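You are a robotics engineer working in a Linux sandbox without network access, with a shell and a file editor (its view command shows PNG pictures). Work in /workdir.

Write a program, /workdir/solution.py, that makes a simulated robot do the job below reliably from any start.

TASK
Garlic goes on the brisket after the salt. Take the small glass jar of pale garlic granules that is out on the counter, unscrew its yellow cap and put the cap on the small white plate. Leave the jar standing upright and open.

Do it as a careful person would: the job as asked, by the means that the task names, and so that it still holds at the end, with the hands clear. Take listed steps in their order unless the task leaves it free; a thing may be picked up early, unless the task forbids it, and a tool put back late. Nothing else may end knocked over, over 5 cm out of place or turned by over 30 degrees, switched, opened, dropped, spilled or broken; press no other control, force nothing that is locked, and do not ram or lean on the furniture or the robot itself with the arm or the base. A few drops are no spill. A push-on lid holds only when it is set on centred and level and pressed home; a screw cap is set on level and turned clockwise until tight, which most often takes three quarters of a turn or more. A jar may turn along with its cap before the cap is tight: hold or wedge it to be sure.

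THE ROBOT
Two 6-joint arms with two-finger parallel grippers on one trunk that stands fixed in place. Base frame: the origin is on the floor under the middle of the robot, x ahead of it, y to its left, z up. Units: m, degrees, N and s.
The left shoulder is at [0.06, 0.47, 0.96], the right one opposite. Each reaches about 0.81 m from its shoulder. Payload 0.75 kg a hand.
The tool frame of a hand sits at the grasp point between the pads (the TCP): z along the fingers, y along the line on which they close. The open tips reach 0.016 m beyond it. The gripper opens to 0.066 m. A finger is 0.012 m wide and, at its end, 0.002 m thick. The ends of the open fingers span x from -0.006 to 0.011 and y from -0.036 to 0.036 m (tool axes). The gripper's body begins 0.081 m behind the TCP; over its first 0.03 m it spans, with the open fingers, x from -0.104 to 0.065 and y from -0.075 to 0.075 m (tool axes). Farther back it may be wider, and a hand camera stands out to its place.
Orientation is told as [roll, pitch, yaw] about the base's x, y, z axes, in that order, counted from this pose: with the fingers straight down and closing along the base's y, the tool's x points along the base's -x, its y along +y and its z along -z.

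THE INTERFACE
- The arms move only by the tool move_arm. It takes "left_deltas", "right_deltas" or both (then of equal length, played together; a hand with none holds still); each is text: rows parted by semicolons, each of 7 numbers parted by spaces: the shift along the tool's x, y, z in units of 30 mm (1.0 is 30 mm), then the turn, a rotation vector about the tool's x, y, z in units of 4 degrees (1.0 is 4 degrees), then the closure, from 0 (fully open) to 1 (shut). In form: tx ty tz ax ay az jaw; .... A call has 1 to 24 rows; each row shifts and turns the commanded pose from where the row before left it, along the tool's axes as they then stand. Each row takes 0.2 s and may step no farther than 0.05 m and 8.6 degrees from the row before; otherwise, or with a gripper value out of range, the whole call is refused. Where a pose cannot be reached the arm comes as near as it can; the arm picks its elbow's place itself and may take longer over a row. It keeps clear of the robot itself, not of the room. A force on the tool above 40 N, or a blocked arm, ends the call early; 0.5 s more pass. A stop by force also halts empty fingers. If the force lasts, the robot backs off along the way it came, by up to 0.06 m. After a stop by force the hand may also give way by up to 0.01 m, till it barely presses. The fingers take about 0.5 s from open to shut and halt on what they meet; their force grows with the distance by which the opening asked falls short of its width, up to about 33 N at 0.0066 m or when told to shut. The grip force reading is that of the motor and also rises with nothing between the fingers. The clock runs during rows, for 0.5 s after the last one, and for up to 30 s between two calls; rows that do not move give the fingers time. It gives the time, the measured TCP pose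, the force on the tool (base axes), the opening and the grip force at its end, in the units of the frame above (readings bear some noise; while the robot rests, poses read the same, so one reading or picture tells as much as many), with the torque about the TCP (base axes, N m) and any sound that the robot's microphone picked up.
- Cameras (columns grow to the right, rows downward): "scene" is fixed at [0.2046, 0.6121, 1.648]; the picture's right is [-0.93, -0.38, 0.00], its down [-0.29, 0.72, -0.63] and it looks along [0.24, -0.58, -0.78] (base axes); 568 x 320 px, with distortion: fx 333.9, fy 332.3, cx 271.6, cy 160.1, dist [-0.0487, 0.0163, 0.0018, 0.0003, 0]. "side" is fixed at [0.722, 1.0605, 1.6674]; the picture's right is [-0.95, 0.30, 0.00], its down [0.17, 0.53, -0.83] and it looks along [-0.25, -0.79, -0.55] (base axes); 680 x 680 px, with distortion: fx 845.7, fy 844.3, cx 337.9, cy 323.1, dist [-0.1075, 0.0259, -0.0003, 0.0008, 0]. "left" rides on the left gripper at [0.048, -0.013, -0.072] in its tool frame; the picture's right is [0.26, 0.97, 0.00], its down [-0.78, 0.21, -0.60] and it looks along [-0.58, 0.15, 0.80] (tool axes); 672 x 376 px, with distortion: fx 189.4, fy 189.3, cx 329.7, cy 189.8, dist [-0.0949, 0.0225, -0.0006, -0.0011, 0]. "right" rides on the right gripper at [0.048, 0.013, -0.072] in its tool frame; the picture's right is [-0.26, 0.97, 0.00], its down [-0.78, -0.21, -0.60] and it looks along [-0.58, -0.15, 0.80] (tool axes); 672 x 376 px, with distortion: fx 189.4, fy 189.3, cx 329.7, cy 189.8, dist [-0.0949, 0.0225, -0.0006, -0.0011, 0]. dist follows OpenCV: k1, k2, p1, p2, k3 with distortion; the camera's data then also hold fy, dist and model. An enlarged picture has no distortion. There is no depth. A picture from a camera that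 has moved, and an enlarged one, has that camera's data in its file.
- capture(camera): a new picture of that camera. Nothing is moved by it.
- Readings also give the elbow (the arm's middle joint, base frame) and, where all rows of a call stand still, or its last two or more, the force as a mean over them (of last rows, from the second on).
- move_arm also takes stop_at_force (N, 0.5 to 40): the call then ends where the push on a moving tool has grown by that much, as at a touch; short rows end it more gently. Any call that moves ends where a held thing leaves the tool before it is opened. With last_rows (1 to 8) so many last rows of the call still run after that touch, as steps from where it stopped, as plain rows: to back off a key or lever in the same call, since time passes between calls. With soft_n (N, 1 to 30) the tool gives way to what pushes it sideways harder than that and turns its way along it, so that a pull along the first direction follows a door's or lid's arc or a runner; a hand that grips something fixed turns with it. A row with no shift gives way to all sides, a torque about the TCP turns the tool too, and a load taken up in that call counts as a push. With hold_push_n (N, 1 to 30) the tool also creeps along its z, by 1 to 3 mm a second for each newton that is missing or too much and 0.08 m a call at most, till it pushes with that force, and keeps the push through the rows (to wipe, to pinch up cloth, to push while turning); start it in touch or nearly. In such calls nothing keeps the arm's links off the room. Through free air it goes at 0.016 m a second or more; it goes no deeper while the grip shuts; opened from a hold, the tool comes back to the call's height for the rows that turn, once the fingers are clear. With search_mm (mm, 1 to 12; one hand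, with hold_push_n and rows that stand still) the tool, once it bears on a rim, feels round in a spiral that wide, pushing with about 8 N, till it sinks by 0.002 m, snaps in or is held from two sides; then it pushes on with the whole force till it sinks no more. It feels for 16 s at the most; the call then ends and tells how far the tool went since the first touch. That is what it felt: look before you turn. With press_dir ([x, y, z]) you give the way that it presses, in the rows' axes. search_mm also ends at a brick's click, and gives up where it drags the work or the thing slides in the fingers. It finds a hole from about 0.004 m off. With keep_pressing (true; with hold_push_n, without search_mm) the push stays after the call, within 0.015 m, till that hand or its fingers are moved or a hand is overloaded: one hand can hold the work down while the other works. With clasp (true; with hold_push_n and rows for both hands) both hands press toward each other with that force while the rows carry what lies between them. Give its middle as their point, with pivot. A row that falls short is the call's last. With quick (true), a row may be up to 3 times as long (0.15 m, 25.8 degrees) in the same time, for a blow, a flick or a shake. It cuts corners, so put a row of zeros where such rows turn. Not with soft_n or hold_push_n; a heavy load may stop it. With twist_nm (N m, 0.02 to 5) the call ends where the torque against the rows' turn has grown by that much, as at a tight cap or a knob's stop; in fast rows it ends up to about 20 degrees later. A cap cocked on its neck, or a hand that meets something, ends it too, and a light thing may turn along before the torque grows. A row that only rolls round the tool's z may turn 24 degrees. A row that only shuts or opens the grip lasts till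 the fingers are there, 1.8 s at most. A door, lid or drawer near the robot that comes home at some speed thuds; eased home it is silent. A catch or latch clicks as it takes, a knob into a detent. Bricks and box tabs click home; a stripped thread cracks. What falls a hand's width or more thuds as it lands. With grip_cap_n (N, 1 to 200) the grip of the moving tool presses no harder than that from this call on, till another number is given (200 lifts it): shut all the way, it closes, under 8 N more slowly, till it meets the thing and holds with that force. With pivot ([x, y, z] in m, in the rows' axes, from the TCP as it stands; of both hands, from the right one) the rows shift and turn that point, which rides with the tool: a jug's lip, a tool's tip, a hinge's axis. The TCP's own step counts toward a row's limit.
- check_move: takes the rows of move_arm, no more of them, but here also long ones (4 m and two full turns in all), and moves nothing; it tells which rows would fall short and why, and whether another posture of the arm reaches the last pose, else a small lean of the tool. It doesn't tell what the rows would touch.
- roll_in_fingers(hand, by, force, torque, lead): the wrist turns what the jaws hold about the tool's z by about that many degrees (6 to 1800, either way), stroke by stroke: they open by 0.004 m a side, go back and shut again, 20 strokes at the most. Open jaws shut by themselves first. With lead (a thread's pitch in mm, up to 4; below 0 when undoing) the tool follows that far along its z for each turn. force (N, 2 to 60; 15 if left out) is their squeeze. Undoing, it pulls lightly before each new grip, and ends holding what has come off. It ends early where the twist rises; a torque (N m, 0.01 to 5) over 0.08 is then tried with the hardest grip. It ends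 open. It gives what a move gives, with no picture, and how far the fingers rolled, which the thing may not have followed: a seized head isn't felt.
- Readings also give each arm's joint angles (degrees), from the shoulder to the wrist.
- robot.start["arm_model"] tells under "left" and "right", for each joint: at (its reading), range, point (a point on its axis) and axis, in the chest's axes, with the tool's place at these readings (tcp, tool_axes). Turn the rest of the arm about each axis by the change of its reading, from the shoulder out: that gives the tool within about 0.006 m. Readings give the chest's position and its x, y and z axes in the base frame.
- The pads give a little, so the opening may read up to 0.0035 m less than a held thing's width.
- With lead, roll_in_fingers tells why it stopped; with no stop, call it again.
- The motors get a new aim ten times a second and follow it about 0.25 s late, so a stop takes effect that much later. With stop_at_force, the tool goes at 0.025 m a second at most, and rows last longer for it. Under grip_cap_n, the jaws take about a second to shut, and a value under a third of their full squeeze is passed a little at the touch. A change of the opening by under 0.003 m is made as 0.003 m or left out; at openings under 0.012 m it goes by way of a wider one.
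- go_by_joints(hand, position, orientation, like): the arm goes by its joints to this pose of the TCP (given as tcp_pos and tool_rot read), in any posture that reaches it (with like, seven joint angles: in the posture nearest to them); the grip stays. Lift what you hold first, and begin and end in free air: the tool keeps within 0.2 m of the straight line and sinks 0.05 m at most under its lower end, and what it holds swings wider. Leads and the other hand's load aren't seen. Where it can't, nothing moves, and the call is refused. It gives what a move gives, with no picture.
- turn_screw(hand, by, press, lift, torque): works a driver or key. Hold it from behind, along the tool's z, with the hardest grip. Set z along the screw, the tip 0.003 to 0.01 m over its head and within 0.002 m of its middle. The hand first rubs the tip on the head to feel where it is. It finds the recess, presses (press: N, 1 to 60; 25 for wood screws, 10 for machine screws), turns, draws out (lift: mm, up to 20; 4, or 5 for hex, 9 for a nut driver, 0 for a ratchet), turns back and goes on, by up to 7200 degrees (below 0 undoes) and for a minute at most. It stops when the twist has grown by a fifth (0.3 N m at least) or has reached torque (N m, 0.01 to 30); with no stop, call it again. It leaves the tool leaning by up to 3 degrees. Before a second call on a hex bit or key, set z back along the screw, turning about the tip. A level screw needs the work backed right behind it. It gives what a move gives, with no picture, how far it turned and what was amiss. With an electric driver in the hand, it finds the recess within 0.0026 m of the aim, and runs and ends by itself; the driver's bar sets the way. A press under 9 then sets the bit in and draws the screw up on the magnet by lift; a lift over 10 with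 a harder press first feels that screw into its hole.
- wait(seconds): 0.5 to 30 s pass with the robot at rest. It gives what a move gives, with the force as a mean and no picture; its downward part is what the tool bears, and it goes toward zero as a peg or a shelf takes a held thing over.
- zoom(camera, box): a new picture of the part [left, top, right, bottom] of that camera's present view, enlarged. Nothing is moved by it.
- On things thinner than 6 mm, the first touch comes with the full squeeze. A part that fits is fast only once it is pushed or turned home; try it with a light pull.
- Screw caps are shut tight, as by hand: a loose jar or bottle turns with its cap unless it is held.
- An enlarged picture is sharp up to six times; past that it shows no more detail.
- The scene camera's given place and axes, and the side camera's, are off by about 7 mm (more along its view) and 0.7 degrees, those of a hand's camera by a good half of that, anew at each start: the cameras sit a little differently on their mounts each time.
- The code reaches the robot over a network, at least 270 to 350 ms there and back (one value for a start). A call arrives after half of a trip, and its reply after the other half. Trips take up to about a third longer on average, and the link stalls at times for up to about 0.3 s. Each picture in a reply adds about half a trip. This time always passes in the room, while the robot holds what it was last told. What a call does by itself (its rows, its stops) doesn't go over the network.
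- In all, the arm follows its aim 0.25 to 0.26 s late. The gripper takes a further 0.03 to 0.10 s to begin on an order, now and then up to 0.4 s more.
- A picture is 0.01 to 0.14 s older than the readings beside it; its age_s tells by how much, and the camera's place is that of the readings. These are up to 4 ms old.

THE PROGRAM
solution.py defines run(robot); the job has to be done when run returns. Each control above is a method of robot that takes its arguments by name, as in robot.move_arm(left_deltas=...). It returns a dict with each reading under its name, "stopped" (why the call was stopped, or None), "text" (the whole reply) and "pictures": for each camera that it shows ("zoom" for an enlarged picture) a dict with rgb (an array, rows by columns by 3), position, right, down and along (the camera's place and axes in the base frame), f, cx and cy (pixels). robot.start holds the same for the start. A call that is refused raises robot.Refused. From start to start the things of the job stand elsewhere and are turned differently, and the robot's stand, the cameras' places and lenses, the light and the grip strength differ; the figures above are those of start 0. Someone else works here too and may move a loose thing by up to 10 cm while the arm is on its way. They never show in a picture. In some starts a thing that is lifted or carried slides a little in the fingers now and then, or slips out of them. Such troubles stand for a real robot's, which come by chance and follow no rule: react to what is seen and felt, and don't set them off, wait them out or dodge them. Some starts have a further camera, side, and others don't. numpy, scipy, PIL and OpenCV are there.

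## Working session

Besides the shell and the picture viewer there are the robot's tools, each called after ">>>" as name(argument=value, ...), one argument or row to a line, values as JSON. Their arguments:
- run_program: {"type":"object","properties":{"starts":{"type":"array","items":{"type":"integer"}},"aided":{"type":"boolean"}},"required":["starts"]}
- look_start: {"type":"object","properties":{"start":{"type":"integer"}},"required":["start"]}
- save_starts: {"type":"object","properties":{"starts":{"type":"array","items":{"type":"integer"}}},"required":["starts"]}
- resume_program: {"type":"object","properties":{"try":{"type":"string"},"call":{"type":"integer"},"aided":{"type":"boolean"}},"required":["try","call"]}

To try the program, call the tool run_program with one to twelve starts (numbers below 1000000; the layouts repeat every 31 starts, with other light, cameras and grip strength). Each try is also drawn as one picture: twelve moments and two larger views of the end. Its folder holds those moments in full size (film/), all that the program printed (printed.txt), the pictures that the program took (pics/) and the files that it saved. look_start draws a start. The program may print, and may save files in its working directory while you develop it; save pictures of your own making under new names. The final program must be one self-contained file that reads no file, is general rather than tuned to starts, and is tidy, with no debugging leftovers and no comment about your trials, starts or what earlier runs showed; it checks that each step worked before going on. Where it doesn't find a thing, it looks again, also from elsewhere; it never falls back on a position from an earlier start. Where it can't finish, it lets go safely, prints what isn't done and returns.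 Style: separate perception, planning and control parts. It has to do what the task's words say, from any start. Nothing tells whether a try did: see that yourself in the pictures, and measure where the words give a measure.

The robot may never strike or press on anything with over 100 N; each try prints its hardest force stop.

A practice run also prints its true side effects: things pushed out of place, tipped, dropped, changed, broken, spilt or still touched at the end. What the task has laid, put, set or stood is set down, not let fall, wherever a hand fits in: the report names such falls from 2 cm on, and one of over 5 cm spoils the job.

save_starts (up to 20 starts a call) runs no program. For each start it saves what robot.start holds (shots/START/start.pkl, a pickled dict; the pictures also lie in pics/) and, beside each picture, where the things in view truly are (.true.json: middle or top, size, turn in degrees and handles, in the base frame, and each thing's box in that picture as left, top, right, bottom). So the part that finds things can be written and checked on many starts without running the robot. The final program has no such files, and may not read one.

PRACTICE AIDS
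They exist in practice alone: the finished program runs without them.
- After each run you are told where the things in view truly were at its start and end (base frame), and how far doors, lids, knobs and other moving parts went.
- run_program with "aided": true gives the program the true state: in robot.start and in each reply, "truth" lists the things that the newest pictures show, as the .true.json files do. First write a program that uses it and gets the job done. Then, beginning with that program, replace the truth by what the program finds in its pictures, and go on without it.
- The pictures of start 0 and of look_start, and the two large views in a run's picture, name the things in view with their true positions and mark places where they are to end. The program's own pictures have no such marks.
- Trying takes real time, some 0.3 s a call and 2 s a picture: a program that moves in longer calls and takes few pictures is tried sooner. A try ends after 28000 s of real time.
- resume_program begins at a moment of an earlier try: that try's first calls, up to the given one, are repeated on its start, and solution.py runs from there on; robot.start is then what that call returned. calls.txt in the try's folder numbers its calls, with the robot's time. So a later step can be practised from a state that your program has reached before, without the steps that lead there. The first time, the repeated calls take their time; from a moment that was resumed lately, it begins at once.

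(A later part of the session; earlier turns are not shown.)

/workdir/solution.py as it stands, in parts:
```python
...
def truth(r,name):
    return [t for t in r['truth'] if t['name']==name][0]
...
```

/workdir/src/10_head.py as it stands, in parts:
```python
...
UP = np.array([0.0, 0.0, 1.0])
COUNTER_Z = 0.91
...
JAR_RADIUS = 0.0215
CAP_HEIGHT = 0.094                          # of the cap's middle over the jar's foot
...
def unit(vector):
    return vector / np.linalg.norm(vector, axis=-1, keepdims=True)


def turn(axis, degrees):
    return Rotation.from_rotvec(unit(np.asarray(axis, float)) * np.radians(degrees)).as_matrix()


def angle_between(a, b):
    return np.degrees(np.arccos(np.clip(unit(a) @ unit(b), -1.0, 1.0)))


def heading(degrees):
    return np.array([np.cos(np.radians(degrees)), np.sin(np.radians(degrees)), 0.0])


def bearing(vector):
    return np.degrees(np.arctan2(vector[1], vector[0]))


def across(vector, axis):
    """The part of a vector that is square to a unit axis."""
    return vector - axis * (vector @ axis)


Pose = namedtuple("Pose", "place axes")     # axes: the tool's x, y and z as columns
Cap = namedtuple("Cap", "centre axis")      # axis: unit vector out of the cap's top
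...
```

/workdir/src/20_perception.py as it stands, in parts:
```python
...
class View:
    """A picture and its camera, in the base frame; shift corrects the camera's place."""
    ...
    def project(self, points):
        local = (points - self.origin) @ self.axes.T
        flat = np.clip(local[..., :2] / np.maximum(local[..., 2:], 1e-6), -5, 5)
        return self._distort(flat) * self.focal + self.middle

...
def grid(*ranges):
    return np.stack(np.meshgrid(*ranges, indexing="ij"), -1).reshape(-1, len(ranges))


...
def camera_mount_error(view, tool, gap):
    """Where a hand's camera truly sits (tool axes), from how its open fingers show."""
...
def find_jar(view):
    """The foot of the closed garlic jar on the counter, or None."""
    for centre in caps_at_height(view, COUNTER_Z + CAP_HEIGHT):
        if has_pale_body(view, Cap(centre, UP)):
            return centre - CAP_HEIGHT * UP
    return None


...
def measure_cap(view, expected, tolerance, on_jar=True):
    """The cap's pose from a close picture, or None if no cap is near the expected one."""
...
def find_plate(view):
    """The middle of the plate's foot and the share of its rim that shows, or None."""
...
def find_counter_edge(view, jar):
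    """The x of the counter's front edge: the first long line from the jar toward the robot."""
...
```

```bash
cd /workdir; cat dev/base.py; cat solution.py | tail -80; cat dev/t_near2.py
```

```text
import numpy as np, cv2, pickle, json
from scipy.spatial.transform import Rotation as Rot
R0=np.diag([-1.,1.,-1.])
def rpy2R(rpy): return Rot.from_euler('xyz',rpy,degrees=True).as_matrix()@R0
def R2rpy(R): return Rot.from_matrix(R@R0).as_euler('xyz',degrees=True)
def pose(r,h): return np.array(r[h+'_tcp_pos'],float), rpy2R(r[h+'_tool_rot'])
def toolR(az,down):
    """fingers heading az (deg), dipping down (deg) below level"""
    return rpy2R([0,-(90-down),az])
def rows(p0,R0_,p1,R1,jaw,step=0.03,turn=7.0,nmin=1):
    rv=Rot.from_matrix(R0_.T@R1).as_rotvec()
    n=int(max(nmin,np.ceil(np.linalg.norm(p1-p0)/step),np.ceil(np.degrees(np.linalg.norm(rv))/turn)))
    out=[];R=R0_
    for i in range(n):
        d=R.T@(p1-p0)/n
        out.append(list(d/0.03)+list(np.degrees(rv)/n/4)+[jaw])
        R=R@Rot.from_rotvec(rv/n).as_matrix()
    return out
def txt(rs): return '; '.join(' '.join('%.4f'%v for v in r) for r in rs)
def show(tag,r,hs=('left','right')):
    for h in hs:
        print(tag,h,'t',r['t'],r[h+'_tcp_pos'],r[h+'_tool_rot'],'F',r[h+'_force'],'T',r[h+'_wrist_torque'],'gap',r[h+'_finger_gap'],r[h+'_finger_force'],'q',r[h+'_joint angles'],r['stopped'])
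def proj(c,P):
    d=np.atleast_2d(P)-c['position']; z=d@c['along']; x=d@c['right']/z; y=d@c['down']/z
    k=c.get('dist')
    if k is not None:
        r2=x*x+y*y; g=1+k[0]*r2+k[1]*r2*r2+k[4]*r2**3
        x,y=x*g+2*k[2]*x*y+k[3]*(r2+2*x*x), y*g+k[2]*(r2+2*y*y)+2*k[3]*x*y
    return np.stack([c['cx']+c['f']*x,c['cy']+c.get('fy',c['f'])*y],1)
def zoomat(robot,cam,c,P,w):
    u,v=proj(c,P)[0]; H,W=c['rgb'].shape[:2]; h=w*H/W
    u=np.clip(u,w/2,W-w/2); v=np.clip(v,h/2,H-h/2)
    return robot.zoom(camera=cam,box=[int(u-w/2),int(v-h/2),int(u+w/2),int(v+h/2)])['pictures']['zoom']
def goto(robot,r,h,p1,R1,jaw=0,it=2,**kw):
    for i in range(it):
        p,R=pose(r,h)
        rs=rows(p,R,np.array(p1,float),R1,jaw)
        for k in range(0,len(rs),24):
            r=robot.move_arm(**{h+'_deltas':txt(rs[k:k+24])},**kw)
    return r
def truth(r,name):
    return [t for t in r['truth'] if t['name']==name][0]
import numpy as np, cv2, pickle, json
from scipy.spatial.transform import Rotation as Rot
R0=np.diag([-1.,1.,-1.])
def rpy2R(rpy): return Rot.from_euler('xyz',rpy,degrees=True).as_matrix()@R0
def R2rpy(R): return Rot.from_matrix(R@R0).as_euler('xyz',degrees=True)
def pose(r,h): return np.array(r[h+'_tcp_pos'],float), rpy2R(r[h+'_tool_rot'])
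def toolR(az,down):
    """fingers heading az (deg), dipping down (deg) below level"""
    return rpy2R([0,-(90-down),az])
def rows(p0,R0_,p1,R1,jaw,step=0.03,turn=7.0,nmin=1):
    rv=Rot.from_matrix(R0_.T@R1).as_rotvec()
    n=int(max(nmin,np.ceil(np.linalg.norm(p1-p0)/step),np.ceil(np.degrees(np.linalg.norm(rv))/turn)))
    out=[];R=R0_
    for i in range(n):
        d=R.T@(p1-p0)/n
        out.append(list(d/0.03)+list(np.degrees(rv)/n/4)+[jaw])
        R=R@Rot.from_rotvec(rv/n).as_matrix()
    return out
def txt(rs): return '; '.join(' '.join('%.4f'%v for v in r) for r in rs)
def show(tag,r,hs=('left','right')):
    for h in hs:
        print(tag,h,'t',r['t'],r[h+'_tcp_pos'],r[h+'_tool_rot'],'F',r[h+'_force'],'T',r[h+'_wrist_torque'],'gap',r[h+'_finger_gap'],r[h+'_finger_force'],'q',r[h+'_joint angles'],r['stopped'])
def proj(c,P):
    d=np.atleast_2d(P)-c['position']; z=d@c['along']; x=d@c['right']/z; y=d@c['down']/z
    k=c.get('dist')
    if k is not None:
        r2=x*x+y*y; g=1+k[0]*r2+k[1]*r2*r2+k[4]*r2**3
        x,y=x*g+2*k[2]*x*y+k[3]*(r2+2*x*x), y*g+k[2]*(r2+2*y*y)+2*k[3]*x*y
    return np.stack([c['cx']+c['f']*x,c['cy']+c.get('fy',c['f'])*y],1)
def zoomat(robot,cam,c,P,w):
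    u,v=proj(c,P)[0]; H,W=c['rgb'].shape[:2]; h=w*H/W
    u=np.clip(u,w/2,W-w/2); v=np.clip(v,h/2,H-h/2)
    return robot.zoom(camera=cam,box=[int(u-w/2),int(v-h/2),int(u+w/2),int(v+h/2)])['pictures']['zoom']
def goto(robot,r,h,p1,R1,jaw=0,it=2,**kw):
    for i in range(it):
        p,R=pose(r,h)
        rs=rows(p,R,np.array(p1,float),R1,jaw)
        for k in range(0,len(rs),24):
            r=robot.move_arm(**{h+'_deltas':txt(rs[k:k+24])},**kw)
    return r
def truth(r,name):
    return [t for t in r['truth'] if t['name']==name][0]
def run(robot):
    s=robot.start; r=s
    out={'truth':s['truth']}
    jar=np.array(truth(s,'spice jar')['centre'])
    r=robot.go_by_joints(hand='left',position=[0.42,0.25,1.2],orientation=list(R2rpy(toolR(-40,0))))
    Rr=toolR(65,15)
    r=robot.go_by_joints(hand='right',position=list(jar-Rr[:,2]*0.12+[0,0,0.10]),orientation=list(R2rpy(Rr))); show('c',r)
    for jaw in (0.8,0.0):
        row=txt([[0,0,0,0,0,0,jaw]]*4)
        r=robot.move_arm(left_deltas=row,right_deltas=row)
        for h in ('left','right'):
            z=robot.zoom(camera=h,box=[130,100,550,336])['pictures']['zoom']
            out[h,jaw]=(pose(r,h),r[h+'_finger_gap'],z)
    r=goto(robot,r,'right',jar-Rr[:,2]*0.04+[0,0,0.035],Rr); show('d',r,['right'])
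    c=s['pictures']['right']; z=robot.zoom(camera='right',box=[120,0,540,236])['pictures']['zoom']
    out['jar']=(pose(r,'right'),z)
    pickle.dump(out,open('geo.pkl','wb'))
import sys,glob,json,pickle,time
exec(open('/workdir/src/10_head.py').read()+open('/workdir/src/20_perception.py').read())
np.set_printoptions(suppress=True,precision=1,linewidth=200)
ims=[]
for f in sorted(glob.glob('runs/005_*/geo.pkl')):
    o=pickle.load(open(f,'rb')); s=int(f.split('start')[1].split('/')[0])
    p,gap,c=o['right',0.0]; e=camera_mount_error(View(c),Pose(*p),gap)
    p,c=o['jar']; v=View(c,p[1]@e); C=np.array([t for t in o['truth'] if t['name']=='lid'][0]['centre'])
    bl=yellow_blobs(v); px,area=max(bl,key=lambda b:b[1]); ray=v.ray(px); dist=.12
    for _ in range(4): dist*=np.sqrt(cap_area(v,Cap(v.origin+ray*dist,UP))/area)
    cap=Cap(v.origin+ray*dist,UP); c0=cap; cs=gradient(yellowness(v.rgb),1.0); w=np.sqrt(area)
    for reach in (w/5,w/12,3): cap,share=refine_cap(v,cap,UP,reach,cs)
    print(s,len(bl),(c0.centre-C)*1e3,(cap.centre-C)*1e3,np.degrees(p[1].T@np.cross(cap.axis,UP)),share)
    k=3; u0,v0=(px-[75,60]).astype(int)
    y=np.clip(yellowness(v.rgb)*2,0,255).astype('uint8')
    for src in (c['rgb'][:,:,::-1],np.dstack([y]*3)):
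        im=cv2.resize(src[v0:v0+110,u0:u0+150],None,fx=k,fy=k,interpolation=cv2.INTER_CUBIC)
        for u,w in (v.project(cap_outline(v,cap)[0])+.5-[u0,v0])*k: cv2.circle(im,(int(u),int(w)),1,(0,0,255),-1)
        ims.append(im)
cv2.imwrite('pics/t.png',np.vstack([np.hstack(ims[i*4:i*4+4]) for i in range(4)]))
```

View /workdir/start0/pics/000_side.png

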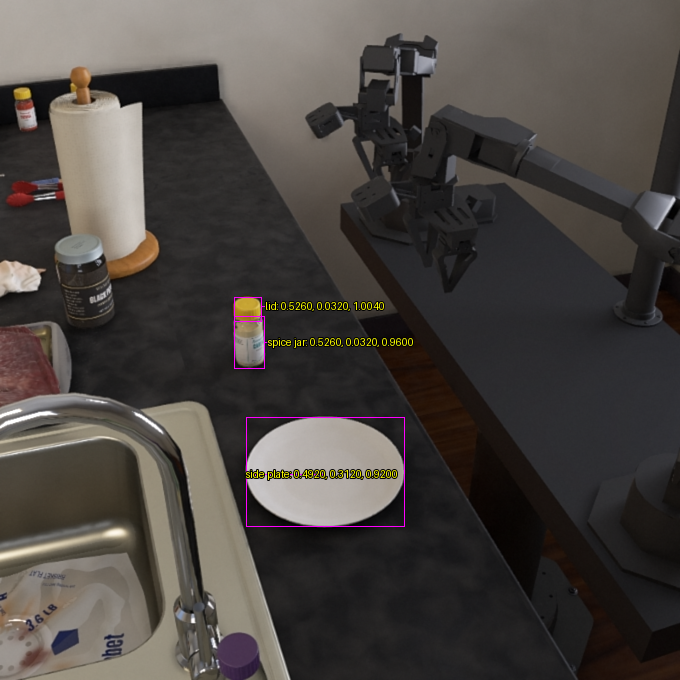

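```bash
cd /workdir; cat dev/geo.py; cat dev/st.py; cat summ.py; python -c "
import pickle
s=pickle.load(open('shots/0/start.pkl','rb'))
print(s.keys()); print(s['arm_model'])
"; cat shots/0/pics/*side*.true.json | head -80
```

```text
import sys; sys.path.insert(0,'/workdir/dev')
from base import *
o=pickle.load(open('/workdir/runs/004_start2/geo.pkl','rb'))
def img(c,s=2):
    x=(255*(c['rgb'][:,:,::-1]/255.)**0.6).astype('uint8'); return cv2.resize(x,None,fx=s,fy=s,interpolation=cv2.INTER_CUBIC)
def warp(c,p,a,b,ra,rb,ppm=4):
    A,B=np.meshgrid(np.arange(*ra,1/ppm),np.arange(*rb,1/ppm))
    P=p+A.reshape(-1,1)*a/1000+B.reshape(-1,1)*b/1000
    uv=proj(c,P).reshape(*A.shape,2).astype('f4')
    im=cv2.remap(img(c,1),uv[...,0],uv[...,1],cv2.INTER_CUBIC)
    ov=im.copy()
    for t in range(-200,200,10):
        if ra[0]<=t<ra[1]: cv2.line(ov,((t-ra[0])*ppm,0),((t-ra[0])*ppm,2000),(0,255,255) if t else (0,0,255),1); t%20 or cv2.putText(im,str(t),((t-ra[0])*ppm,12),0,.4,(0,255,0))
        if rb[0]<=t<rb[1]: cv2.line(ov,(0,(t-rb[0])*ppm),(2000,(t-rb[0])*ppm),(0,255,255) if t else (0,0,255),1); t%20 or cv2.putText(im,str(t),(0,(t-rb[0])*ppm),0,.4,(0,255,0))
    return cv2.addWeighted(im,.75,ov,.25,0)
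(p,R),c=o['a']; A=warp(c,p,R[:,0],R[:,2],(-130,90),(-170,40))
(p,R),c=o['b']; B=warp(c,p,R[:,1],R[:,2],(-100,100),(-170,40))
cv2.imwrite('/workdir/pics/t.png',np.hstack([A,B]))
def mark(c,s=1):
    im=img(c,s)
    for z,rad in [(0.91,.0215),(0.995,.0195),(1.013,.0195)]:
        t=np.linspace(0,6.3,60); uv=proj(c,np.stack([.524+rad*np.cos(t),-.098+rad*np.sin(t),z+0*t],1))*s
        cv2.polylines(im,[uv.astype('i4')],True,(0,0,255))
    return im
a=[cv2.resize(x,(672,378)) for x in [mark(o['r0'][1]),mark(o['r1'][1]),mark(o['r0'][2]),mark(o['r1'][2]),mark(o['jar']),img(o['plate'])]]
cv2.imwrite('/workdir/pics/t2.png',np.vstack([np.hstack(a[:2]),np.hstack(a[2:4]),np.hstack(a[4:])]))
import sys,glob; sys.path.insert(0,'/workdir/dev')
from base import *
rows_=[]
tiles=[]
for s in range(40):
    d=pickle.load(open(f'shots/{s}/start.pkl','rb'))
    for cam in('scene','side'):
        c=d['pictures'][cam]; T={t['name']:t for t in json.load(open(f'shots/{s}/pics/000_{cam}.true.json'))['things']}
        if 'box' in T.get('lid',{}):
            l,t,r,b=T['lid']['box']; p=c['rgb'][max(0,(3*t+b)//4):(t+3*b)//4+1,max(0,(3*l+r)//4):(l+3*r)//4+1].reshape(-1,3).astype(float)
            if len(p):
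                m=np.median(p,0); rows_.append([s,cam=='side',*m,(m[0]-m[2])/m[0],(m[1]-m[2])/(m[0]-m[2]+1e-9)])
        X,Y=np.meshgrid(np.arange(0.15,0.7,.003),np.arange(0.45,-0.35,-.003))
        uv=proj(c,np.stack([X,Y,0*X+.91],-1).reshape(-1,3)).reshape(*X.shape,2).astype('f4')
        im=cv2.remap((255*(c['rgb'][:,:,::-1]/255.)**.6).astype('uint8'),uv[...,0],uv[...,1],1)
        for x in(.3,): cv2.line(im,(int((x-.15)/.003),0),(int((x-.15)/.003),15),(0,255,0))
        cv2.putText(im,str(s),(0,30),0,.5,(0,255,0))
        if s<18: tiles.append(im)
a=np.array(rows_); np.set_printoptions(suppress=True,precision=2)
print(len(a)); print(np.percentile(a[:,2:],[0,3,10,50,90,100],axis=0)); print(a[a[:,5]<.6])
cv2.imwrite('pics/t.png',np.vstack([np.hstack(tiles[i*9:i*9+9]) for i in range(4)]))
import pickle, json, numpy as np, cv2
ims=[]
for s in range(40):
    d=pickle.load(open(f'shots/{s}/start.pkl','rb'))
    th={}
    import glob
    for f in glob.glob(f'shots/{s}/pics/*.true.json'):
        for t in json.load(open(f))['things']: th[t['name']]=t
    print(s, list(d['pictures'].keys()), {k:(v.get('centre'),v.get('size') if k!='spice jar' and 0 else '') for k,v in th.items()}, d['left_tcp_pos'], d['right_tcp_pos'], d['chest position'], d['pictures']['scene']['position'], d['pictures']['scene']['rgb'].shape, d['pictures']['scene']['f'])
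    im=cv2.resize(d['pictures']['scene']['rgb'][:,:,::-1],(568,320)).copy()
    cv2.putText(im,str(s),(5,20),0,0.7,(0,255,0),2)
    ims.append(im)
for k in range(4):
    sub=ims[k*12:(k+1)*12]
    while len(sub)<12: sub.append(np.zeros_like(ims[0]))
    cv2.imwrite(f'pics/m{k}.png',np.vstack([np.hstack(sub[i*3:i*3+3]) for i in range(4)]))
dict_keys(['stopped', 'text', 't', 'left_tcp_pos', 'left_tool_rot', 'left_force', 'left_wrist_torque', 'left_finger_gap', 'left_finger_force', 'left_joint angles', 'left_elbow', 'right_tcp_pos', 'right_tool_rot', 'right_force', 'right_wrist_torque', 'right_finger_gap', 'right_finger_force', 'right_joint angles', 'right_elbow', 'chest position', 'chest axes', 'pictures', 'arm_model'])
{'left': {'at': [49.57, 4.02, 0.0, 74.21, 0.01, 102.43, 49.46], 'range': [[-175.0, 175.0], [-104.0, 70.0], [0.0, 0.0], [2.0, 178.0], [-175.0, 175.0], [-105.0, 126.0], [-175.0, 175.0]], 'point': [[0.06, 0.47, -0.048], [0.06, 0.47, 0.0], [0.06, 0.47, 0.0], [0.1122, 0.4088, 0.2951], [0.2392, 0.2598, 0.3359], [0.3026, 0.1852, 0.3563], [0.3019, 0.1861, 0.2516]], 'axis': [[0.0, 0.0, -1.0], [0.7611, 0.6486, 0.0], [0.0, 0.0, 0.0], [0.7611, 0.6486, 0.0], [-0.6349, 0.7451, -0.204], [0.7612, 0.6486, -0.0001], [0.0075, -0.0087, 0.9999]], 'slides': [False, False, False, False, False, False, False], 'tcp': [0.3012, 0.187, 0.1566], 'tool_axes': [[-1.0, 0.0011, 0.0067], [0.0011, 1.0, 0.0086], [-0.0067, 0.0087, -0.9999]]}, 'right': {'at': [60.31, 17.82, 0.0, 55.04, 0.02, 107.84, 60.2], 'range': [[-175.0, 175.0], [-104.0, 70.0], [0.0, 0.0], [2.0, 178.0], [-175.0, 175.0], [-105.0, 126.0], [-175.0, 175.0]], 'point': [[0.06, -0.47, -0.0481], [0.06, -0.47, 0.0], [0.06, -0.47, 0.0], [0.1335, -0.341, 0.2674], [0.2282, -0.175, 0.3263], [0.2755, -0.092, 0.3558], [0.2749, -0.0931, 0.2511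]], 'axis': [[0.0, 0.0, 1.0], [-0.8687, 0.4953, 0.0], [0.0, 0.0, 0.0], [-0.8687, 0.4953, 0.0], [0.4733, 0.8301, 0.2947], [-0.8688, 0.4952, 0.0003], [-0.0063, -0.0105, -0.9999]], 'slides': [False, False, False, False, False, False, False], 'tcp': [0.2744, -0.0941, 0.1561], 'tool_axes': [[-1.0, -0.0011, 0.0055], [-0.0012, 0.9999, -0.0104], [-0.0055, -0.0105, -0.9999]]}}
{"time_s": 0.0, "things": [{"name": "spice jar", "centre": [0.526, 0.032, 0.96], "size": [0.043, 0.043, 0.1], "yaw": -147.0, "tilt": 0, "foot_top_z": [0.91, 1.01], "box": [234, 316, 264, 368]}, {"name": "side plate", "centre": [0.492, 0.312, 0.92], "size": [0.2, 0.197, 0.02], "yaw": -8.0, "tilt": 0, "foot_top_z": [0.91, 0.93], "box": [246, 417, 404, 526]}, {"name": "lid", "centre": [0.526, 0.032, 1.004], "size": [0.039, 0.039, 0.018], "yaw": -147.0, "tilt": 0, "foot_top_z": [0.995, 1.013], "box": [234, 297, 261, 321]}]}
```

```bash
cd /workdir; cat > dev/lay.py <<'E'
import json,glob,numpy as np,pickle
exec(open('/workdir/src/10_head.py').read()+open('/workdir/src/20_perception.py').read())
L=[]
for s in range(31):
    th={}
    for f in glob.glob(f'shots/{s}/pics/*.true.json'):
        for t in json.load(open(f))['things']: th[t['name']]=t
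    d=pickle.load(open(f'shots/{s}/start.pkl','rb'))
    v=View(d['pictures']['side']); j=find_jar(v); e=find_counter_edge(v,j)
    J=np.array(th['spice jar']['centre'][:2]);P=np.array(th['side plate']['centre'][:2]); e=e-j[0]+J[0]; e=0.29 if e<0.315 else 0.34
    G=grid(np.arange(e+0.045,0.56,0.005),np.arange(-0.3,0.2,0.005))
    # path clear
    t=np.clip(((P-J)@(G-J).T)/((G-J)**2).sum(1).clip(1e-9),0,1)
    ok=np.linalg.norm(J+(G-J)*t[:,None]-P,axis=1)>0.135
    D=np.linalg.norm(G-[.06,.47],axis=1); D[~ok]=9; g=G[D.argmin()]
    def tilt(D):
        for a in range(0,90):
            if np.hypot(D-0.3*np.sin(np.radians(a)),-0.045+0.3*np.cos(np.radians(a)))<0.572: return a
    def htilt(D):
        for a in range(0,90):
            if np.hypot(D-0.2*np.sin(np.radians(a)),0.05+0.2*np.cos(np.radians(a)))<0.56: return a
    print(s,J,P,e,'spot',g.round(3),'D %.3f'%D.min(),'jar tilt',tilt(D.min()),'hand tilt',htilt(D.min()),'in place D %.3f'%np.linalg.norm(J-[.06,.47]),'DR %.3f'%np.linalg.norm(J-[.06,-.47]),'plate DL %.3f DR %.3f'%(np.linalg.norm(P-[.06,.47]),np.linalg.norm(P-[.06,-.47])))
    L.append([*J,*P,e])
np.save('dev/layouts.npy',L)
E
python dev/lay.py
```

```text
0 [0.526 0.032] [0.492 0.312] 0.34 spot [0.385 0.195] D 0.426 jar tilt 0 hand tilt 0 in place D 0.640 DR 0.685 plate DL 0.460 DR 0.893
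1 [0.478 0.038] [0.473 0.223] 0.29 spot [0.335 0.165] D 0.411 jar tilt 0 hand tilt 0 in place D 0.601 DR 0.658 plate DL 0.481 DR 0.807
2 [ 0.524 -0.098] [0.436 0.111] 0.34 spot [ 0.385 -0.015] D 0.584 jar tilt 14 hand tilt 23 in place D 0.733 DR 0.595 plate DL 0.520 DR 0.692
3 [ 0.508 -0.145] [0.502 0.158] 0.34 spot [0.385 0.09 ] D 0.500 jar tilt 0 hand tilt 0 in place D 0.761 DR 0.553 plate DL 0.541 DR 0.768
4 [0.376 0.062] [0.47  0.228] 0.29 spot [0.335 0.195] D 0.389 jar tilt 0 hand tilt 0 in place D 0.516 DR 0.619 plate DL 0.476 DR 0.810
5 [ 0.391 -0.093] [0.389 0.172] 0.29 spot [0.335 0.045] D 0.506 jar tilt 0 hand tilt 2 in place D 0.653 DR 0.502 plate DL 0.444 DR 0.721
6 [ 0.538 -0.124] [0.476 0.076] 0.34 spot [ 0.385 -0.03 ] D 0.596 jar tilt 16 hand tilt 26 in place D 0.762 DR 0.590 plate DL 0.573 DR 0.686
7 [ 0.419 -0.182] [0.393 0.169] 0.29 spot [0.335 0.045] D 0.506 jar tilt 0 hand tilt 2 in place D 0.744 DR 0.460 plate DL 0.449 DR 0.721
8 [ 0.497 -0.099] [0.51  0.117] 0.34 spot [0.385 0.06 ] D 0.523 jar tilt 3 hand tilt 7 in place D 0.717 DR 0.573 plate DL 0.572 DR 0.740
9 [ 0.508 -0.177] [0.417 0.167] 0.34 spot [0.385 0.035] D 0.543 jar tilt 6 hand tilt 12 in place D 0.787 DR 0.535 plate DL 0.468 DR 0.730
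10 [ 0.521 -0.019] [0.406 0.312] 0.29 spot [0.335 0.195] D 0.389 jar tilt 0 hand tilt 0 in place D 0.672 DR 0.645 plate DL 0.380 DR 0.855
11 [ 0.455 -0.206] [0.52  0.002] 0.34 spot [ 0.385 -0.025] D 0.592 jar tilt 15 hand tilt 25 in place D 0.783 DR 0.475 plate DL 0.656 DR 0.659
12 [ 0.515 -0.178] [0.505 0.068] 0.34 spot [0.385 0.   ] D 0.571 jar tilt 11 hand tilt 19 in place D 0.792 DR 0.541 plate DL 0.600 DR 0.698
13 [ 0.529 -0.072] [0.411 0.234] 0.29 spot [0.335 0.12 ] D 0.445 jar tilt 0 hand tilt 0 in place D 0.717 DR 0.615 plate DL 0.423 DR 0.787
14 [ 0.469 -0.038] [0.439 0.18 ] 0.29 spot [0.335 0.09 ] D 0.469 jar tilt 0 hand tilt 0 in place D 0.652 DR 0.595 plate DL 0.477 DR 0.752
15 [ 0.512 -0.065] [0.403 0.202] 0.29 spot [0.335 0.085] D 0.473 jar tilt 0 hand tilt 0 in place D 0.700 DR 0.607 plate DL 0.435 DR 0.754
16 [ 0.406 -0.143] [0.414 0.224] 0.29 spot [0.335 0.11 ] D 0.453 jar tilt 0 hand tilt 0 in place D 0.704 DR 0.476 plate DL 0.431 DR 0.779
17 [ 0.423 -0.16 ] [0.446 0.06 ] 0.34 spot [ 0.385 -0.065] D 0.626 jar tilt 21 hand tilt 34 in place D 0.727 DR 0.477 plate DL 0.563 DR 0.656
18 [ 0.419 -0.1  ] [0.457 0.268] 0.29 spot [0.335 0.195] D 0.389 jar tilt 0 hand tilt 0 in place D 0.674 DR 0.516 plate DL 0.445 DR 0.838
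19 [ 0.523 -0.059] [0.421 0.219] 0.29 spot [0.335 0.11 ] D 0.453 jar tilt 0 hand tilt 0 in place D 0.703 DR 0.619 plate DL 0.440 DR 0.778
20 [ 0.422 -0.177] [0.398 0.059] 0.29 spot [ 0.335 -0.065] D 0.602 jar tilt 17 hand tilt 27 in place D 0.741 DR 0.466 plate DL 0.532 DR 0.628
21 [0.443 0.01 ] [0.481 0.208] 0.34 spot [0.385 0.11 ] D 0.485 jar tilt 0 hand tilt 0 in place D 0.599 DR 0.614 plate DL 0.496 DR 0.798
22 [ 0.523 -0.032] [0.407 0.275] 0.29 spot [0.335 0.16 ] D 0.414 jar tilt 0 hand tilt 0 in place D 0.683 DR 0.637 plate DL 0.398 DR 0.822
23 [ 0.473 -0.06 ] [0.43  0.194] 0.29 spot [0.335 0.095] D 0.465 jar tilt 0 hand tilt 0 in place D 0.672 DR 0.582 plate DL 0.462 DR 0.760
24 [0.456 0.005] [0.457 0.205] 0.34 spot [0.385 0.09 ] D 0.500 jar tilt 0 hand tilt 0 in place D 0.611 DR 0.618 plate DL 0.477 DR 0.783
25 [ 0.49  -0.099] [0.42  0.258] 0.34 spot [0.385 0.125] D 0.474 jar tilt 0 hand tilt 0 in place D 0.713 DR 0.568 plate DL 0.418 DR 0.812
26 [ 0.439 -0.055] [0.429 0.168] 0.34 spot [0.385 0.04 ] D 0.539 jar tilt 6 hand tilt 11 in place D 0.648 DR 0.562 plate DL 0.477 DR 0.737
27 [ 0.461 -0.05 ] [0.428 0.174] 0.34 spot [0.385 0.045] D 0.535 jar tilt 5 hand tilt 10 in place D 0.657 DR 0.581 plate DL 0.472 DR 0.742
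28 [ 0.441 -0.023] [0.415 0.209] 0.29 spot [0.335 0.1  ] D 0.461 jar tilt 0 hand tilt 0 in place D 0.623 DR 0.587 plate DL 0.441 DR 0.766
29 [ 0.413 -0.207] [ 0.364 -0.001] 0.29 spot [0.56 0.09] D 0.628 jar tilt 21 hand tilt 34 in place D 0.764 DR 0.440 plate DL 0.561 DR 0.559
30 [ 0.425 -0.087] [0.396 0.168] 0.29 spot [0.335 0.045] D 0.506 jar tilt 0 hand tilt 2 in place D 0.666 DR 0.529 plate DL 0.452 DR 0.721
```

```bash
cd /workdir; cat > src/30_planning.py <<'E'


# ------------------------------------------------------------------------------------
# Planning
# ------------------------------------------------------------------------------------

SHOULDERS = {"left": np.array([0.06, 0.47, 0.96]), "right": np.array([0.06, -0.47, 0.96])}
HAND_LENGTH = 0.2       # from the wrist to the TCP
EASY_REACH = 0.575      # from the shoulder to the wrist
GRIP_HEIGHT = 0.054     # of the holding hand's TCP over the jar's foot
GRIP_DIP = 15.0         # keeps the camera under that hand off the counter
GRIP_DEPTH = 0.0        # how far the TCP goes past the jar's axis
GRIP_SKEW = 22.0        # between the fingers and the line from the shoulder: a bent wrist
CAP_IN_HAND = np.array([0.002, 0.0, 0.008])
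HOVER = 0.035           # drawn back by this, the fingertips are clear above the cap

Station = namedtuple("Station", "foot axis")


def hand_axes(fingers, back):
    """Tool axes with the fingers along one direction and the hand's back (-x) toward another."""
    z = unit(fingers)
    x = -unit(across(back, z))
    return np.column_stack([x, np.cross(z, x), z])


def shifted(pose, by):
    return Pose(pose.place + by, pose.axes)


def turned(pose, rotation, about):
    return Pose(about + rotation @ (pose.place - about), rotation @ pose.axes)


def cap_in(pose, cap):
    """A cap in a tool's own axes."""
    return Cap(pose.axes.T @ (cap.centre - pose.place), pose.axes.T @ cap.axis)


def cap_at(pose, held):
    """The reverse of cap_in."""
    return Cap(pose.place + pose.axes @ held.centre, pose.axes @ held.axis)


def foot_of(cap):
    return cap.centre - CAP_HEIGHT * cap.axis


def cap_over(foot, axis=UP):
    return Cap(foot + CAP_HEIGHT * axis, axis)


def stretch(hand, pose):
    return np.linalg.norm(pose.place - HAND_LENGTH * pose.axes[:, 2] - SHOULDERS[hand])


def approach_for(foot):
    """The level direction in which the right hand's fingers point at a jar."""
    return heading(bearing(foot - SHOULDERS["right"]) - GRIP_SKEW)


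def side_grip(cap, approach, back=0.0, up=0.0):
    """The right hand's pose round the jar's body, or short of it and over it."""
    ahead = unit(across(approach, cap.axis))
    dip = np.radians(GRIP_DIP)
    return Pose(foot_of(cap) + (GRIP_HEIGHT + up) * cap.axis + (GRIP_DEPTH - back) * ahead,
                hand_axes(np.cos(dip) * ahead - np.sin(dip) * cap.axis, cap.axis))


def top_grip(cap, back, up=0.0):
    """The left hand's pose round the cap, or over it."""
    axes = hand_axes(-cap.axis, back)
    return Pose(cap.centre - axes @ CAP_IN_HAND + up * cap.axis, axes)


def leaning(foot, degrees):
    """The axis of a jar that leans toward the left shoulder."""
    return turn(np.cross(UP, SHOULDERS["left"] - foot), degrees) @ UP


def lean_for_reach(foot):
    for degrees in range(30):
        cap = cap_over(foot, leaning(foot, degrees))
        if stretch("left", top_grip(cap, heading(0), HOVER)) < EASY_REACH:
            break
    return degrees


def distance_to_path(point, start, end):
    way = (end - start)[:2]
    share = np.clip((point - start)[:2] @ way / max(way @ way, 1e-9), 0, 1)
    return np.linalg.norm((start - point)[:2] + share * way)


def plan_station(jar, plate, edge):
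    """Where to hold the jar for opening: on the counter, off the plate, in the left hand's
    reach with as little lean as can be, and otherwise near where it stands."""
    def cost(foot):
        room = np.linalg.norm((foot - plate)[:2])
        passing = distance_to_path(plate, jar, foot)
        return (lean_for_reach(foot) + 25 * np.linalg.norm(foot - jar)
                + 150 * max(0.175 - room, 0) + 3000 * max(0.145 - room, 0)
                + 3000 * max(min(0.145, np.linalg.norm((jar - plate)[:2])) - passing, 0)
                + 150 * max(edge + 0.08 - foot[0], 0))

    feet = grid(np.arange(edge + 0.05, 0.5, 0.01), np.arange(-0.25, 0.16, 0.01), [COUNTER_Z])
    foot = min(feet, key=cost)
    return Station(foot, leaning(foot, lean_for_reach(foot)))


def carrying_pose(held, foot, axis, up):
    """The right hand's pose that brings the jar it holds to a place, at a lean."""
    ahead = unit(across(np.array([0.0, 0.0, 1.0]), held.axis))
    axes = (hand_axes(axis, -approach_for(foot)) @ hand_axes(held.axis, -ahead).T)
    rim = JAR_RADIUS * np.linalg.norm(axis[:2])
    return Pose(foot + (rim + up) * UP - axes @ foot_of(held), axes)


def straight_rows(start, goal, jaw, step):
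    """Rows of move_arm that lead straight from one pose to another."""
    spin = Rotation.from_matrix(start.axes.T @ goal.axes).as_rotvec()
    way = goal.place - start.place
    count = int(max(np.linalg.norm(way) / step, np.degrees(np.linalg.norm(spin)) / 6.0)) + 1
    rows = []
    for index in range(count):
        axes = start.axes @ Rotation.from_rotvec(spin * index / count).as_matrix()
        rows.append([*(axes.T @ way / count / 0.03), *(np.degrees(spin) / count / 4), jaw])
    return rows
E
cat > src/40_control.py <<'E'


# ------------------------------------------------------------------------------------
# Control
# ------------------------------------------------------------------------------------

class Unfinished(Exception):
    """The job can't go on; the text tells why."""


class Rig:
    """The robot and its newest readings."""

    def __init__(self, robot):
        self.robot, self.reply = robot, robot.start
        self.fixed_cameras = [name for name in ("scene", "side") if name in robot.start["pictures"]]
        self.left, self.right = Arm(self, "left"), Arm(self, "right")

    def call(self, control, **arguments):
        self.reply = getattr(self.robot, control)(**arguments)
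        return self.reply

    def picture(self, camera):
        return self.robot.capture(camera=camera)["pictures"][camera]


class Arm:
    def __init__(self, rig, name):
        self.rig, self.name, self.jaw = rig, name, 0.0
        self.first_view, self.first_pose = View(rig.reply["pictures"][name]), self.pose
        self.mount_error = camera_mount_error(self.first_view, self.pose, self.gap)

    @property
    def pose(self):
        angles = self.rig.reply[self.name + "_tool_rot"]
        return Pose(np.array(self.rig.reply[self.name + "_tcp_pos"], float),
                    Rotation.from_euler("xyz", angles, degrees=True).as_matrix() * [-1, 1, -1])

    @property
    def gap(self):
        return self.rig.reply[self.name + "_finger_gap"]

    def play(self, rows, **options):
        """Runs rows of move_arm; tells why they were stopped, if they were."""
        for first in range(0, len(rows), 24):
            text = "; ".join(" ".join(f"{value:.4f}" for value in row) for row in rows[first:first + 24])
            stopped = self.rig.call("move_arm", **{self.name + "_deltas": text}, **options)["stopped"]
            if stopped:
                return stopped
        return None

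    def move(self, goal, step=0.03, **options):
        return self.play(straight_rows(self.pose, goal, self.jaw, step), **options)

    def miss(self, goal):
        """How far off a pose the tool is; three degrees count as much as five millimetres."""
        angle = Rotation.from_matrix(self.pose.axes.T @ goal.axes).magnitude()
        return max(np.linalg.norm(goal.place - self.pose.place), 0.1 * angle)

    def settle(self, goal, within=0.002, step=0.02):
        """Moves to a pose and makes up for the joints' sag and friction."""
        for _ in range(4):
            if self.miss(goal) < within or self.move(goal, step):
                break
        return self.miss(goal)

    def set_jaw(self, jaw):
        self.jaw = jaw
        self.play([[0, 0, 0, 0, 0, 0, jaw]] * 2)

    def view(self):
        return View(self.rig.picture(self.name), self.pose.axes @ self.mount_error)

    def close_view(self, point, radius):
        """An enlarged view of what lies within a radius of a point."""
        local = self.pose.axes.T @ (point - self.pose.place)
        point = self.first_pose.place + self.first_pose.axes @ (local - self.mount_error)
        view = self.first_view
        half = np.clip(view.focal[0] * radius / np.linalg.norm(point - view.origin), 45, 187)
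        middle = np.clip(view.project(point), half, view.size - half)
        box = [int(value) for value in (*(middle - half), *(middle + half))]
        picture = self.rig.robot.zoom(camera=self.name, box=box)["pictures"]["zoom"]
        return View(picture, self.pose.axes @ self.mount_error)
E
cat > dev/spy.py <<'E'


import pickle as _pickle, time as _time
np.set_printoptions(suppress=True, precision=4, linewidth=200)
_LOG = []
def note(*a):
    with open('log.txt', 'a') as f: print(*a, file=f)
def keep(tag, *things):
    _LOG.append((tag, things))
def rv(R): return np.degrees(Rotation.from_matrix(R).as_rotvec()).round(1)
class _Spy:
    def __init__(s, robot):
        s.r = robot; s.start = robot.start; s.Refused = robot.Refused; s.n = 0; s.truth = None
    def __getattr__(s, name):
        def f(**k):
            r = getattr(s.r, name)(**k); s.n += 1
            if 'truth' in r and r.get('pictures'):
                s.truth = {t['name']: t for t in r['truth']}
                note('   truth', {n: (t['centre'], t['tilt'], t['yaw']) for n, t in s.truth.items() if n in ('lid', 'spice jar', 'side plate')})
            hs = [h for h in ('left', 'right') if h + '_deltas' in k or k.get('hand') == h]
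            ks = {a: (len(b.split(';')) if 'deltas' in a else b) for a, b in k.items()}
            line = '#%d %s %s t=%s' % (s.n, name, ks, r.get('t'))
            if name == 'check_move' or name == 'roll_in_fingers': line += ' ' + r['text'][:900].replace('\n', ' | ')
            if name != 'check_move':
              for h in hs:
                line += '\n      %s %s %s F%s T%s gap %s %s q%s' % (h[0], r[h + '_tcp_pos'], r[h + '_tool_rot'], r[h + '_force'], r[h + '_wrist_torque'], r[h + '_finger_gap'], r[h + '_finger_force'], [round(q) for q in r[h + '_joint angles']])
            if r.get('stopped'): line += ' STOPPED ' + str(r['stopped'])
            if 'sound' in r: line += ' SOUND ' + str(r['sound'])
            note(line)
            return r
        return f
_run = run
def run(robot):
    try:
        _run(_Spy(robot))
    except Exception:
        import traceback; note(traceback.format_exc()); print(traceback.format_exc()[-600:])
    finally:
        if _LOG:
            def plain(x):
                if isinstance(x, View): return {'View': {k: (v.astype('uint8') if k == 'rgb' else v) for k, v in x.__dict__.items()}}
                if isinstance(x, (tuple, list)): return [plain(y) for y in x]
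                return x
            _pickle.dump([(t, plain(x)) for t, x in _LOG], open('kept.pkl', 'wb'))
E
cat > dev/exp1.py <<'E'


def run(robot):
    rig = Rig(robot); L, R = rig.left, rig.right
    v = View(robot.start['pictures']['side'])
    jar = find_jar(v); plate = find_plate(v)[0]; edge = find_counter_edge(v, jar)
    note('far', jar, plate, edge, L.mount_error, R.mount_error)
    L.move(Pose(np.array([0.30, 0.40, 1.17]), hand_axes(-UP, heading(0))))
    ahead = approach_for(jar); cap = cap_over(jar)
    first = side_grip(cap, ahead, 0.13, 0.04)
    R.move(Pose(first.place + [0, 0, 0.12], hand_axes(-UP, ahead)))
    R.move(shifted(first, 0.08 * UP))
    for back, up, tol in ((0.13, 0.04, 0.12), (0.08, 0.02, 0.03), (0.04, 0.005, 0.02), (0.04, 0.0, 0.015)):
        R.settle(side_grip(cap, ahead, back, up), 0.004 if back > 0.05 else 0.002)
        view = R.close_view(cap.centre - 0.04 * cap.axis, 0.062 + min(tol, 0.04))
        new = measure_cap(view, cap, tol); keep('hold', view, cap, new, R.pose)
        note('seen', new and (new.centre - cap.centre, new.axis))
        cap = new or cap
    R.settle(side_grip(cap, ahead), step=0.012)
    view = R.close_view(cap.centre - 0.03 * cap.axis, 0.07); new = measure_cap(view, cap, 0.015); keep('hold', view, cap, new, R.pose)
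    note('in fingers', new and cap_in(R.pose, new))
    R.set_jaw(1)
    view = R.close_view(cap.centre - 0.03 * cap.axis, 0.07); new = measure_cap(view, cap, 0.015); keep('hold', view, cap, new, R.pose)
    note('held', new and cap_in(R.pose, new))
    cap = new or cap
    held = cap_in(R.pose, cap); offset = foot_of(cap) - jar
    st = plan_station(jar, plate, edge); note('station', st, offset)
    R.settle(shifted(R.pose, 0.02 * UP), 0.004)
    R.settle(carrying_pose(held, st.foot + offset, st.axis, 0.02), 0.004)
    rig.picture('side')
    for i in range(8):
        R.play([[*(R.pose.axes.T @ (-0.005 * UP) / 0.03), 0, 0, 0, 1]])
    robot.zoom(camera='side', box=[150, 150, 550, 550])
    cap = cap_at(R.pose, held)
    back = -R.pose.axes[:, 2]
    toward = unit(across(SHOULDERS['left'] - cap.centre, UP))
    look = shifted(top_grip(cap, back, HOVER + 0.05), 0.08 * toward)
    L.settle(look, 0.005, 0.03)
    for up, tol in ((HOVER + 0.015, 0.08), (HOVER, 0.02), (HOVER - 0.005, 0.015), (None, 0.015)):
        view = L.close_view(cap.centre - 0.02 * cap.axis, 0.045 + min(tol, 0.04))
        new = measure_cap(view, cap, tol); keep('top', view, cap, new, L.pose)
        note('seen top', new and (new.centre - cap.centre, new.axis, cap_in(L.pose, new)))
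        cap = new or cap
        if up: L.settle(top_grip(cap, back, up))
    robot.zoom(camera='side', box=[150, 50, 550, 450])
    rows = straight_rows(L.pose, top_grip(cap, back), 0, 0.01)
    for sign in (1, -1):
        robot.check_move(left_deltas="; ".join(" ".join("%.4f" % x for x in r) for r in rows + [[0, 0, 0, 0, 0, sign * 2, 0]] * 12))
    L.settle(top_grip(cap, back), step=0.01)
    robot.zoom(camera='side', box=[150, 50, 550, 450])
    L.close_view(cap.centre, 0.05); R.view()
    rig.call('roll_in_fingers', hand='left', by=-900, force=33, torque=1.5, lead=-3)
    robot.zoom(camera='side', box=[150, 50, 550, 450])
    L.close_view(cap.centre, 0.05); R.view()
E
cat > dev/build.sh <<'E'
#!/bin/bash
# build.sh [experiment file] : dev build of solution.py
cd /workdir; cat src/10_head.py src/20_perception.py src/30_planning.py src/40_control.py ${1:-src/50_job.py} dev/spy.py > solution.py; python -m py_compile solution.py
E
chmod +x dev/build.sh; dev/build.sh dev/exp1.py
cat > dev/t_plan.py <<'E'
exec(''.join(open('/workdir/src/'+f).read() for f in ('10_head.py','20_perception.py','30_planning.py')))
import time
for s,l in enumerate(np.load('dev/layouts.npy')):
    t=time.time(); J=np.array([*l[:2],.91]);P=np.array([*l[2:4],.91]); st=plan_station(J,P,l[4])
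    print(s,st.foot.round(3),'lean %.0f room %.3f edge %.3f way %.3f'%(angle_between(st.axis,UP),np.linalg.norm(st.foot-P),st.foot[0]-l[4],np.linalg.norm(st.foot-J)),'%.1fs'%(time.time()-t))
E
python dev/t_plan.py
```

```text
0 [0.42 0.13 0.91] lean 0 room 0.196 edge 0.080 way 0.144 2.1s
1 [0.37 0.08 0.91] lean 1 room 0.176 edge 0.080 way 0.116 3.8s
2 [ 0.42 -0.06  0.91] lean 23 room 0.172 edge 0.080 way 0.111 2.0s
3 [0.39 0.06 0.91] lean 5 room 0.149 edge 0.050 way 0.237 2.0s
4 [0.37 0.09 0.91] lean 0 room 0.170 edge 0.080 way 0.029 2.9s
5 [0.37 0.   0.91] lean 11 room 0.173 edge 0.080 way 0.095 2.9s
6 [ 0.42 -0.07  0.91] lean 24 room 0.156 edge 0.080 way 0.130 2.1s
7 [0.37 0.   0.91] lean 11 room 0.171 edge 0.080 way 0.188 2.9s
8 [0.39 0.02 0.91] lean 10 room 0.154 edge 0.050 way 0.160 2.2s
9 [ 0.42 -0.01  0.91] lean 17 room 0.177 edge 0.080 way 0.189 2.4s
10 [0.4  0.11 0.91] lean 0 room 0.202 edge 0.110 way 0.177 3.2s
11 [ 0.45 -0.21  0.91] lean 29 room 0.223 edge 0.110 way 0.006 2.2s
12 [ 0.39 -0.05  0.91] lean 19 room 0.165 edge 0.050 way 0.179 2.2s
13 [0.37 0.06 0.91] lean 3 room 0.179 edge 0.080 way 0.207 3.3s
14 [0.34 0.06 0.91] lean 0 room 0.156 edge 0.050 way 0.162 3.0s
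15 [0.37 0.03 0.91] lean 7 room 0.175 edge 0.080 way 0.171 3.5s
16 [0.37 0.06 0.91] lean 3 room 0.170 edge 0.080 way 0.206 3.0s
17 [ 0.42 -0.16  0.91] lean 29 room 0.222 edge 0.080 way 0.003 2.1s
18 [0.38 0.09 0.91] lean 0 room 0.194 edge 0.090 way 0.194 2.9s
19 [0.37 0.06 0.91] lean 3 room 0.167 edge 0.080 way 0.194 3.0s
20 [ 0.37 -0.1   0.91] lean 24 room 0.161 edge 0.080 way 0.093 3.3s
21 [0.39 0.06 0.91] lean 5 room 0.174 edge 0.050 way 0.073 2.3s
22 [0.39 0.1  0.91] lean 0 room 0.176 edge 0.100 way 0.187 3.0s
23 [0.37 0.03 0.91] lean 7 room 0.175 edge 0.080 way 0.137 3.1s
24 [0.42 0.03 0.91] lean 12 room 0.179 edge 0.080 way 0.044 2.2s
25 [0.42 0.08 0.91] lean 6 room 0.178 edge 0.080 way 0.192 2.3s
26 [ 0.42 -0.01  0.91] lean 17 room 0.178 edge 0.080 way 0.049 2.2s
27 [0.42 0.   0.91] lean 16 room 0.174 edge 0.080 way 0.065 2.5s
28 [0.37 0.04 0.91] lean 6 room 0.175 edge 0.080 way 0.095 3.7s
29 [ 0.41 -0.21  0.91] lean 29 room 0.214 edge 0.120 way 0.004 3.8s
30 [0.37 0.   0.91] lean 11 room 0.170 edge 0.080 way 0.103 3.7s
```

>>> run_program(
  starts=[10,5],
  aided=true,
)

```text
start 10: the program ran to its end; ended at 108 s after 66 calls; force stops 1, the hardest at 40 N; side effects: garlic is still touched; garlic/cap is still touched; picture: runs/006_start10/film.png
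truly, at the start (base frame, m): spice jar middle [0.521, -0.019, 0.96], turned -76.0 degrees; side plate middle [0.406, 0.312, 0.92], turned -7.0 degrees; lid middle [0.521, -0.019, 1.004], turned -76.0 degrees; paper towel on the roll middle [0.639, -0.283, 1.067], its own corners [[0.706, -0.299, 0.93], [0.707, -0.298, 1.201], [0.648, -0.215, 1.204], [0.653, -0.214, 0.933]], 3% lying open; paper towel on the roll middle [0.659, -0.242, 1.066], its own corners [[0.583, -0.279, 0.93], [0.563, -0.258, 1.2], [0.707, -0.298, 1.201], [0.707, -0.298, 0.93]], 5% lying open; roll of paper towels middle [0.658, -0.27, 1.069], turned -90.0 degrees; pepper lid middle [0.703, -0.066, 1.039], turned -125.0 degrees
truly, at the end (base frame, m): spice jar middle [0.41, 0.109, 0.961], turned -64.0 degrees; side plate middle [0.406, 0.312, 0.92], turned -7.0 degrees; lid middle [0.411, 0.111, 1.008], turned -173.0 degrees; jar of black pepper middle [0.703, -0.066, 0.977], turned -125.0 degrees; pepper lid middle [0.703, -0.066, 1.039], turned -125.0 degrees; paper towel on the roll middle [0.659, -0.242, 1.066], its own corners [[0.583, -0.279, 0.93], [0.563, -0.258, 1.2], [0.707, -0.298, 1.201], [0.707, -0.298, 0.93]], 5% lying open

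start 5: the program ran to its end; ended at 122 s after 64 calls; force stops 0; side effects: garlic was pushed out of place; garlic is still touched; garlic/cap is still touched; picture: runs/006_start5/film.png
truly, at the start (base frame, m): spice jar middle [0.391, -0.093, 0.96], turned -34.0 degrees; side plate middle [0.389, 0.172, 0.92], turned 12.0 degrees; lid middle [0.391, -0.093, 1.004], turned -34.0 degrees; paper towel on the roll middle [0.639, -0.383, 1.067], its own corners [[0.706, -0.399, 0.93], [0.707, -0.398, 1.201], [0.648, -0.315, 1.204], [0.653, -0.314, 0.933]], 3% lying open; paper towel on the roll middle [0.659, -0.343, 1.066], its own corners [[0.583, -0.379, 0.93], [0.563, -0.358, 1.2], [0.707, -0.398, 1.201], [0.707, -0.399, 0.93]], 5% lying open; roll of paper towels middle [0.658, -0.37, 1.069], turned -90.0 degrees; wooden towel holder middle [0.658, -0.37, 1.089], turned -65.0 degrees; pepper lid middle [0.702, -0.166, 1.039], turned -125.0 degrees; jar of black pepper middle [0.702, -0.166, 0.977], turned -125.0 degrees
truly, at the end (base frame, m): spice jar middle [0.371, 0.007, 0.962], turned -21.0 degrees; side plate middle [0.389, 0.172, 0.92], turned 12.0 degrees; lid middle [0.374, 0.016, 1.008], turned -147.0 degrees; jar of black pepper middle [0.702, -0.166, 0.977], turned -125.0 degrees; pepper lid middle [0.702, -0.166, 1.039], turned -125.0 degrees
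truly, parts that move: tap lever turns from 0 (shut) to 40 (open) degrees: -0 at the start, -0 to -0 on the way, -0 at the end; mixer tap spout turns from 0 (shut) to 60 (open) degrees: 0 at the start, 0 to 0 on the way, 0 at the end
```

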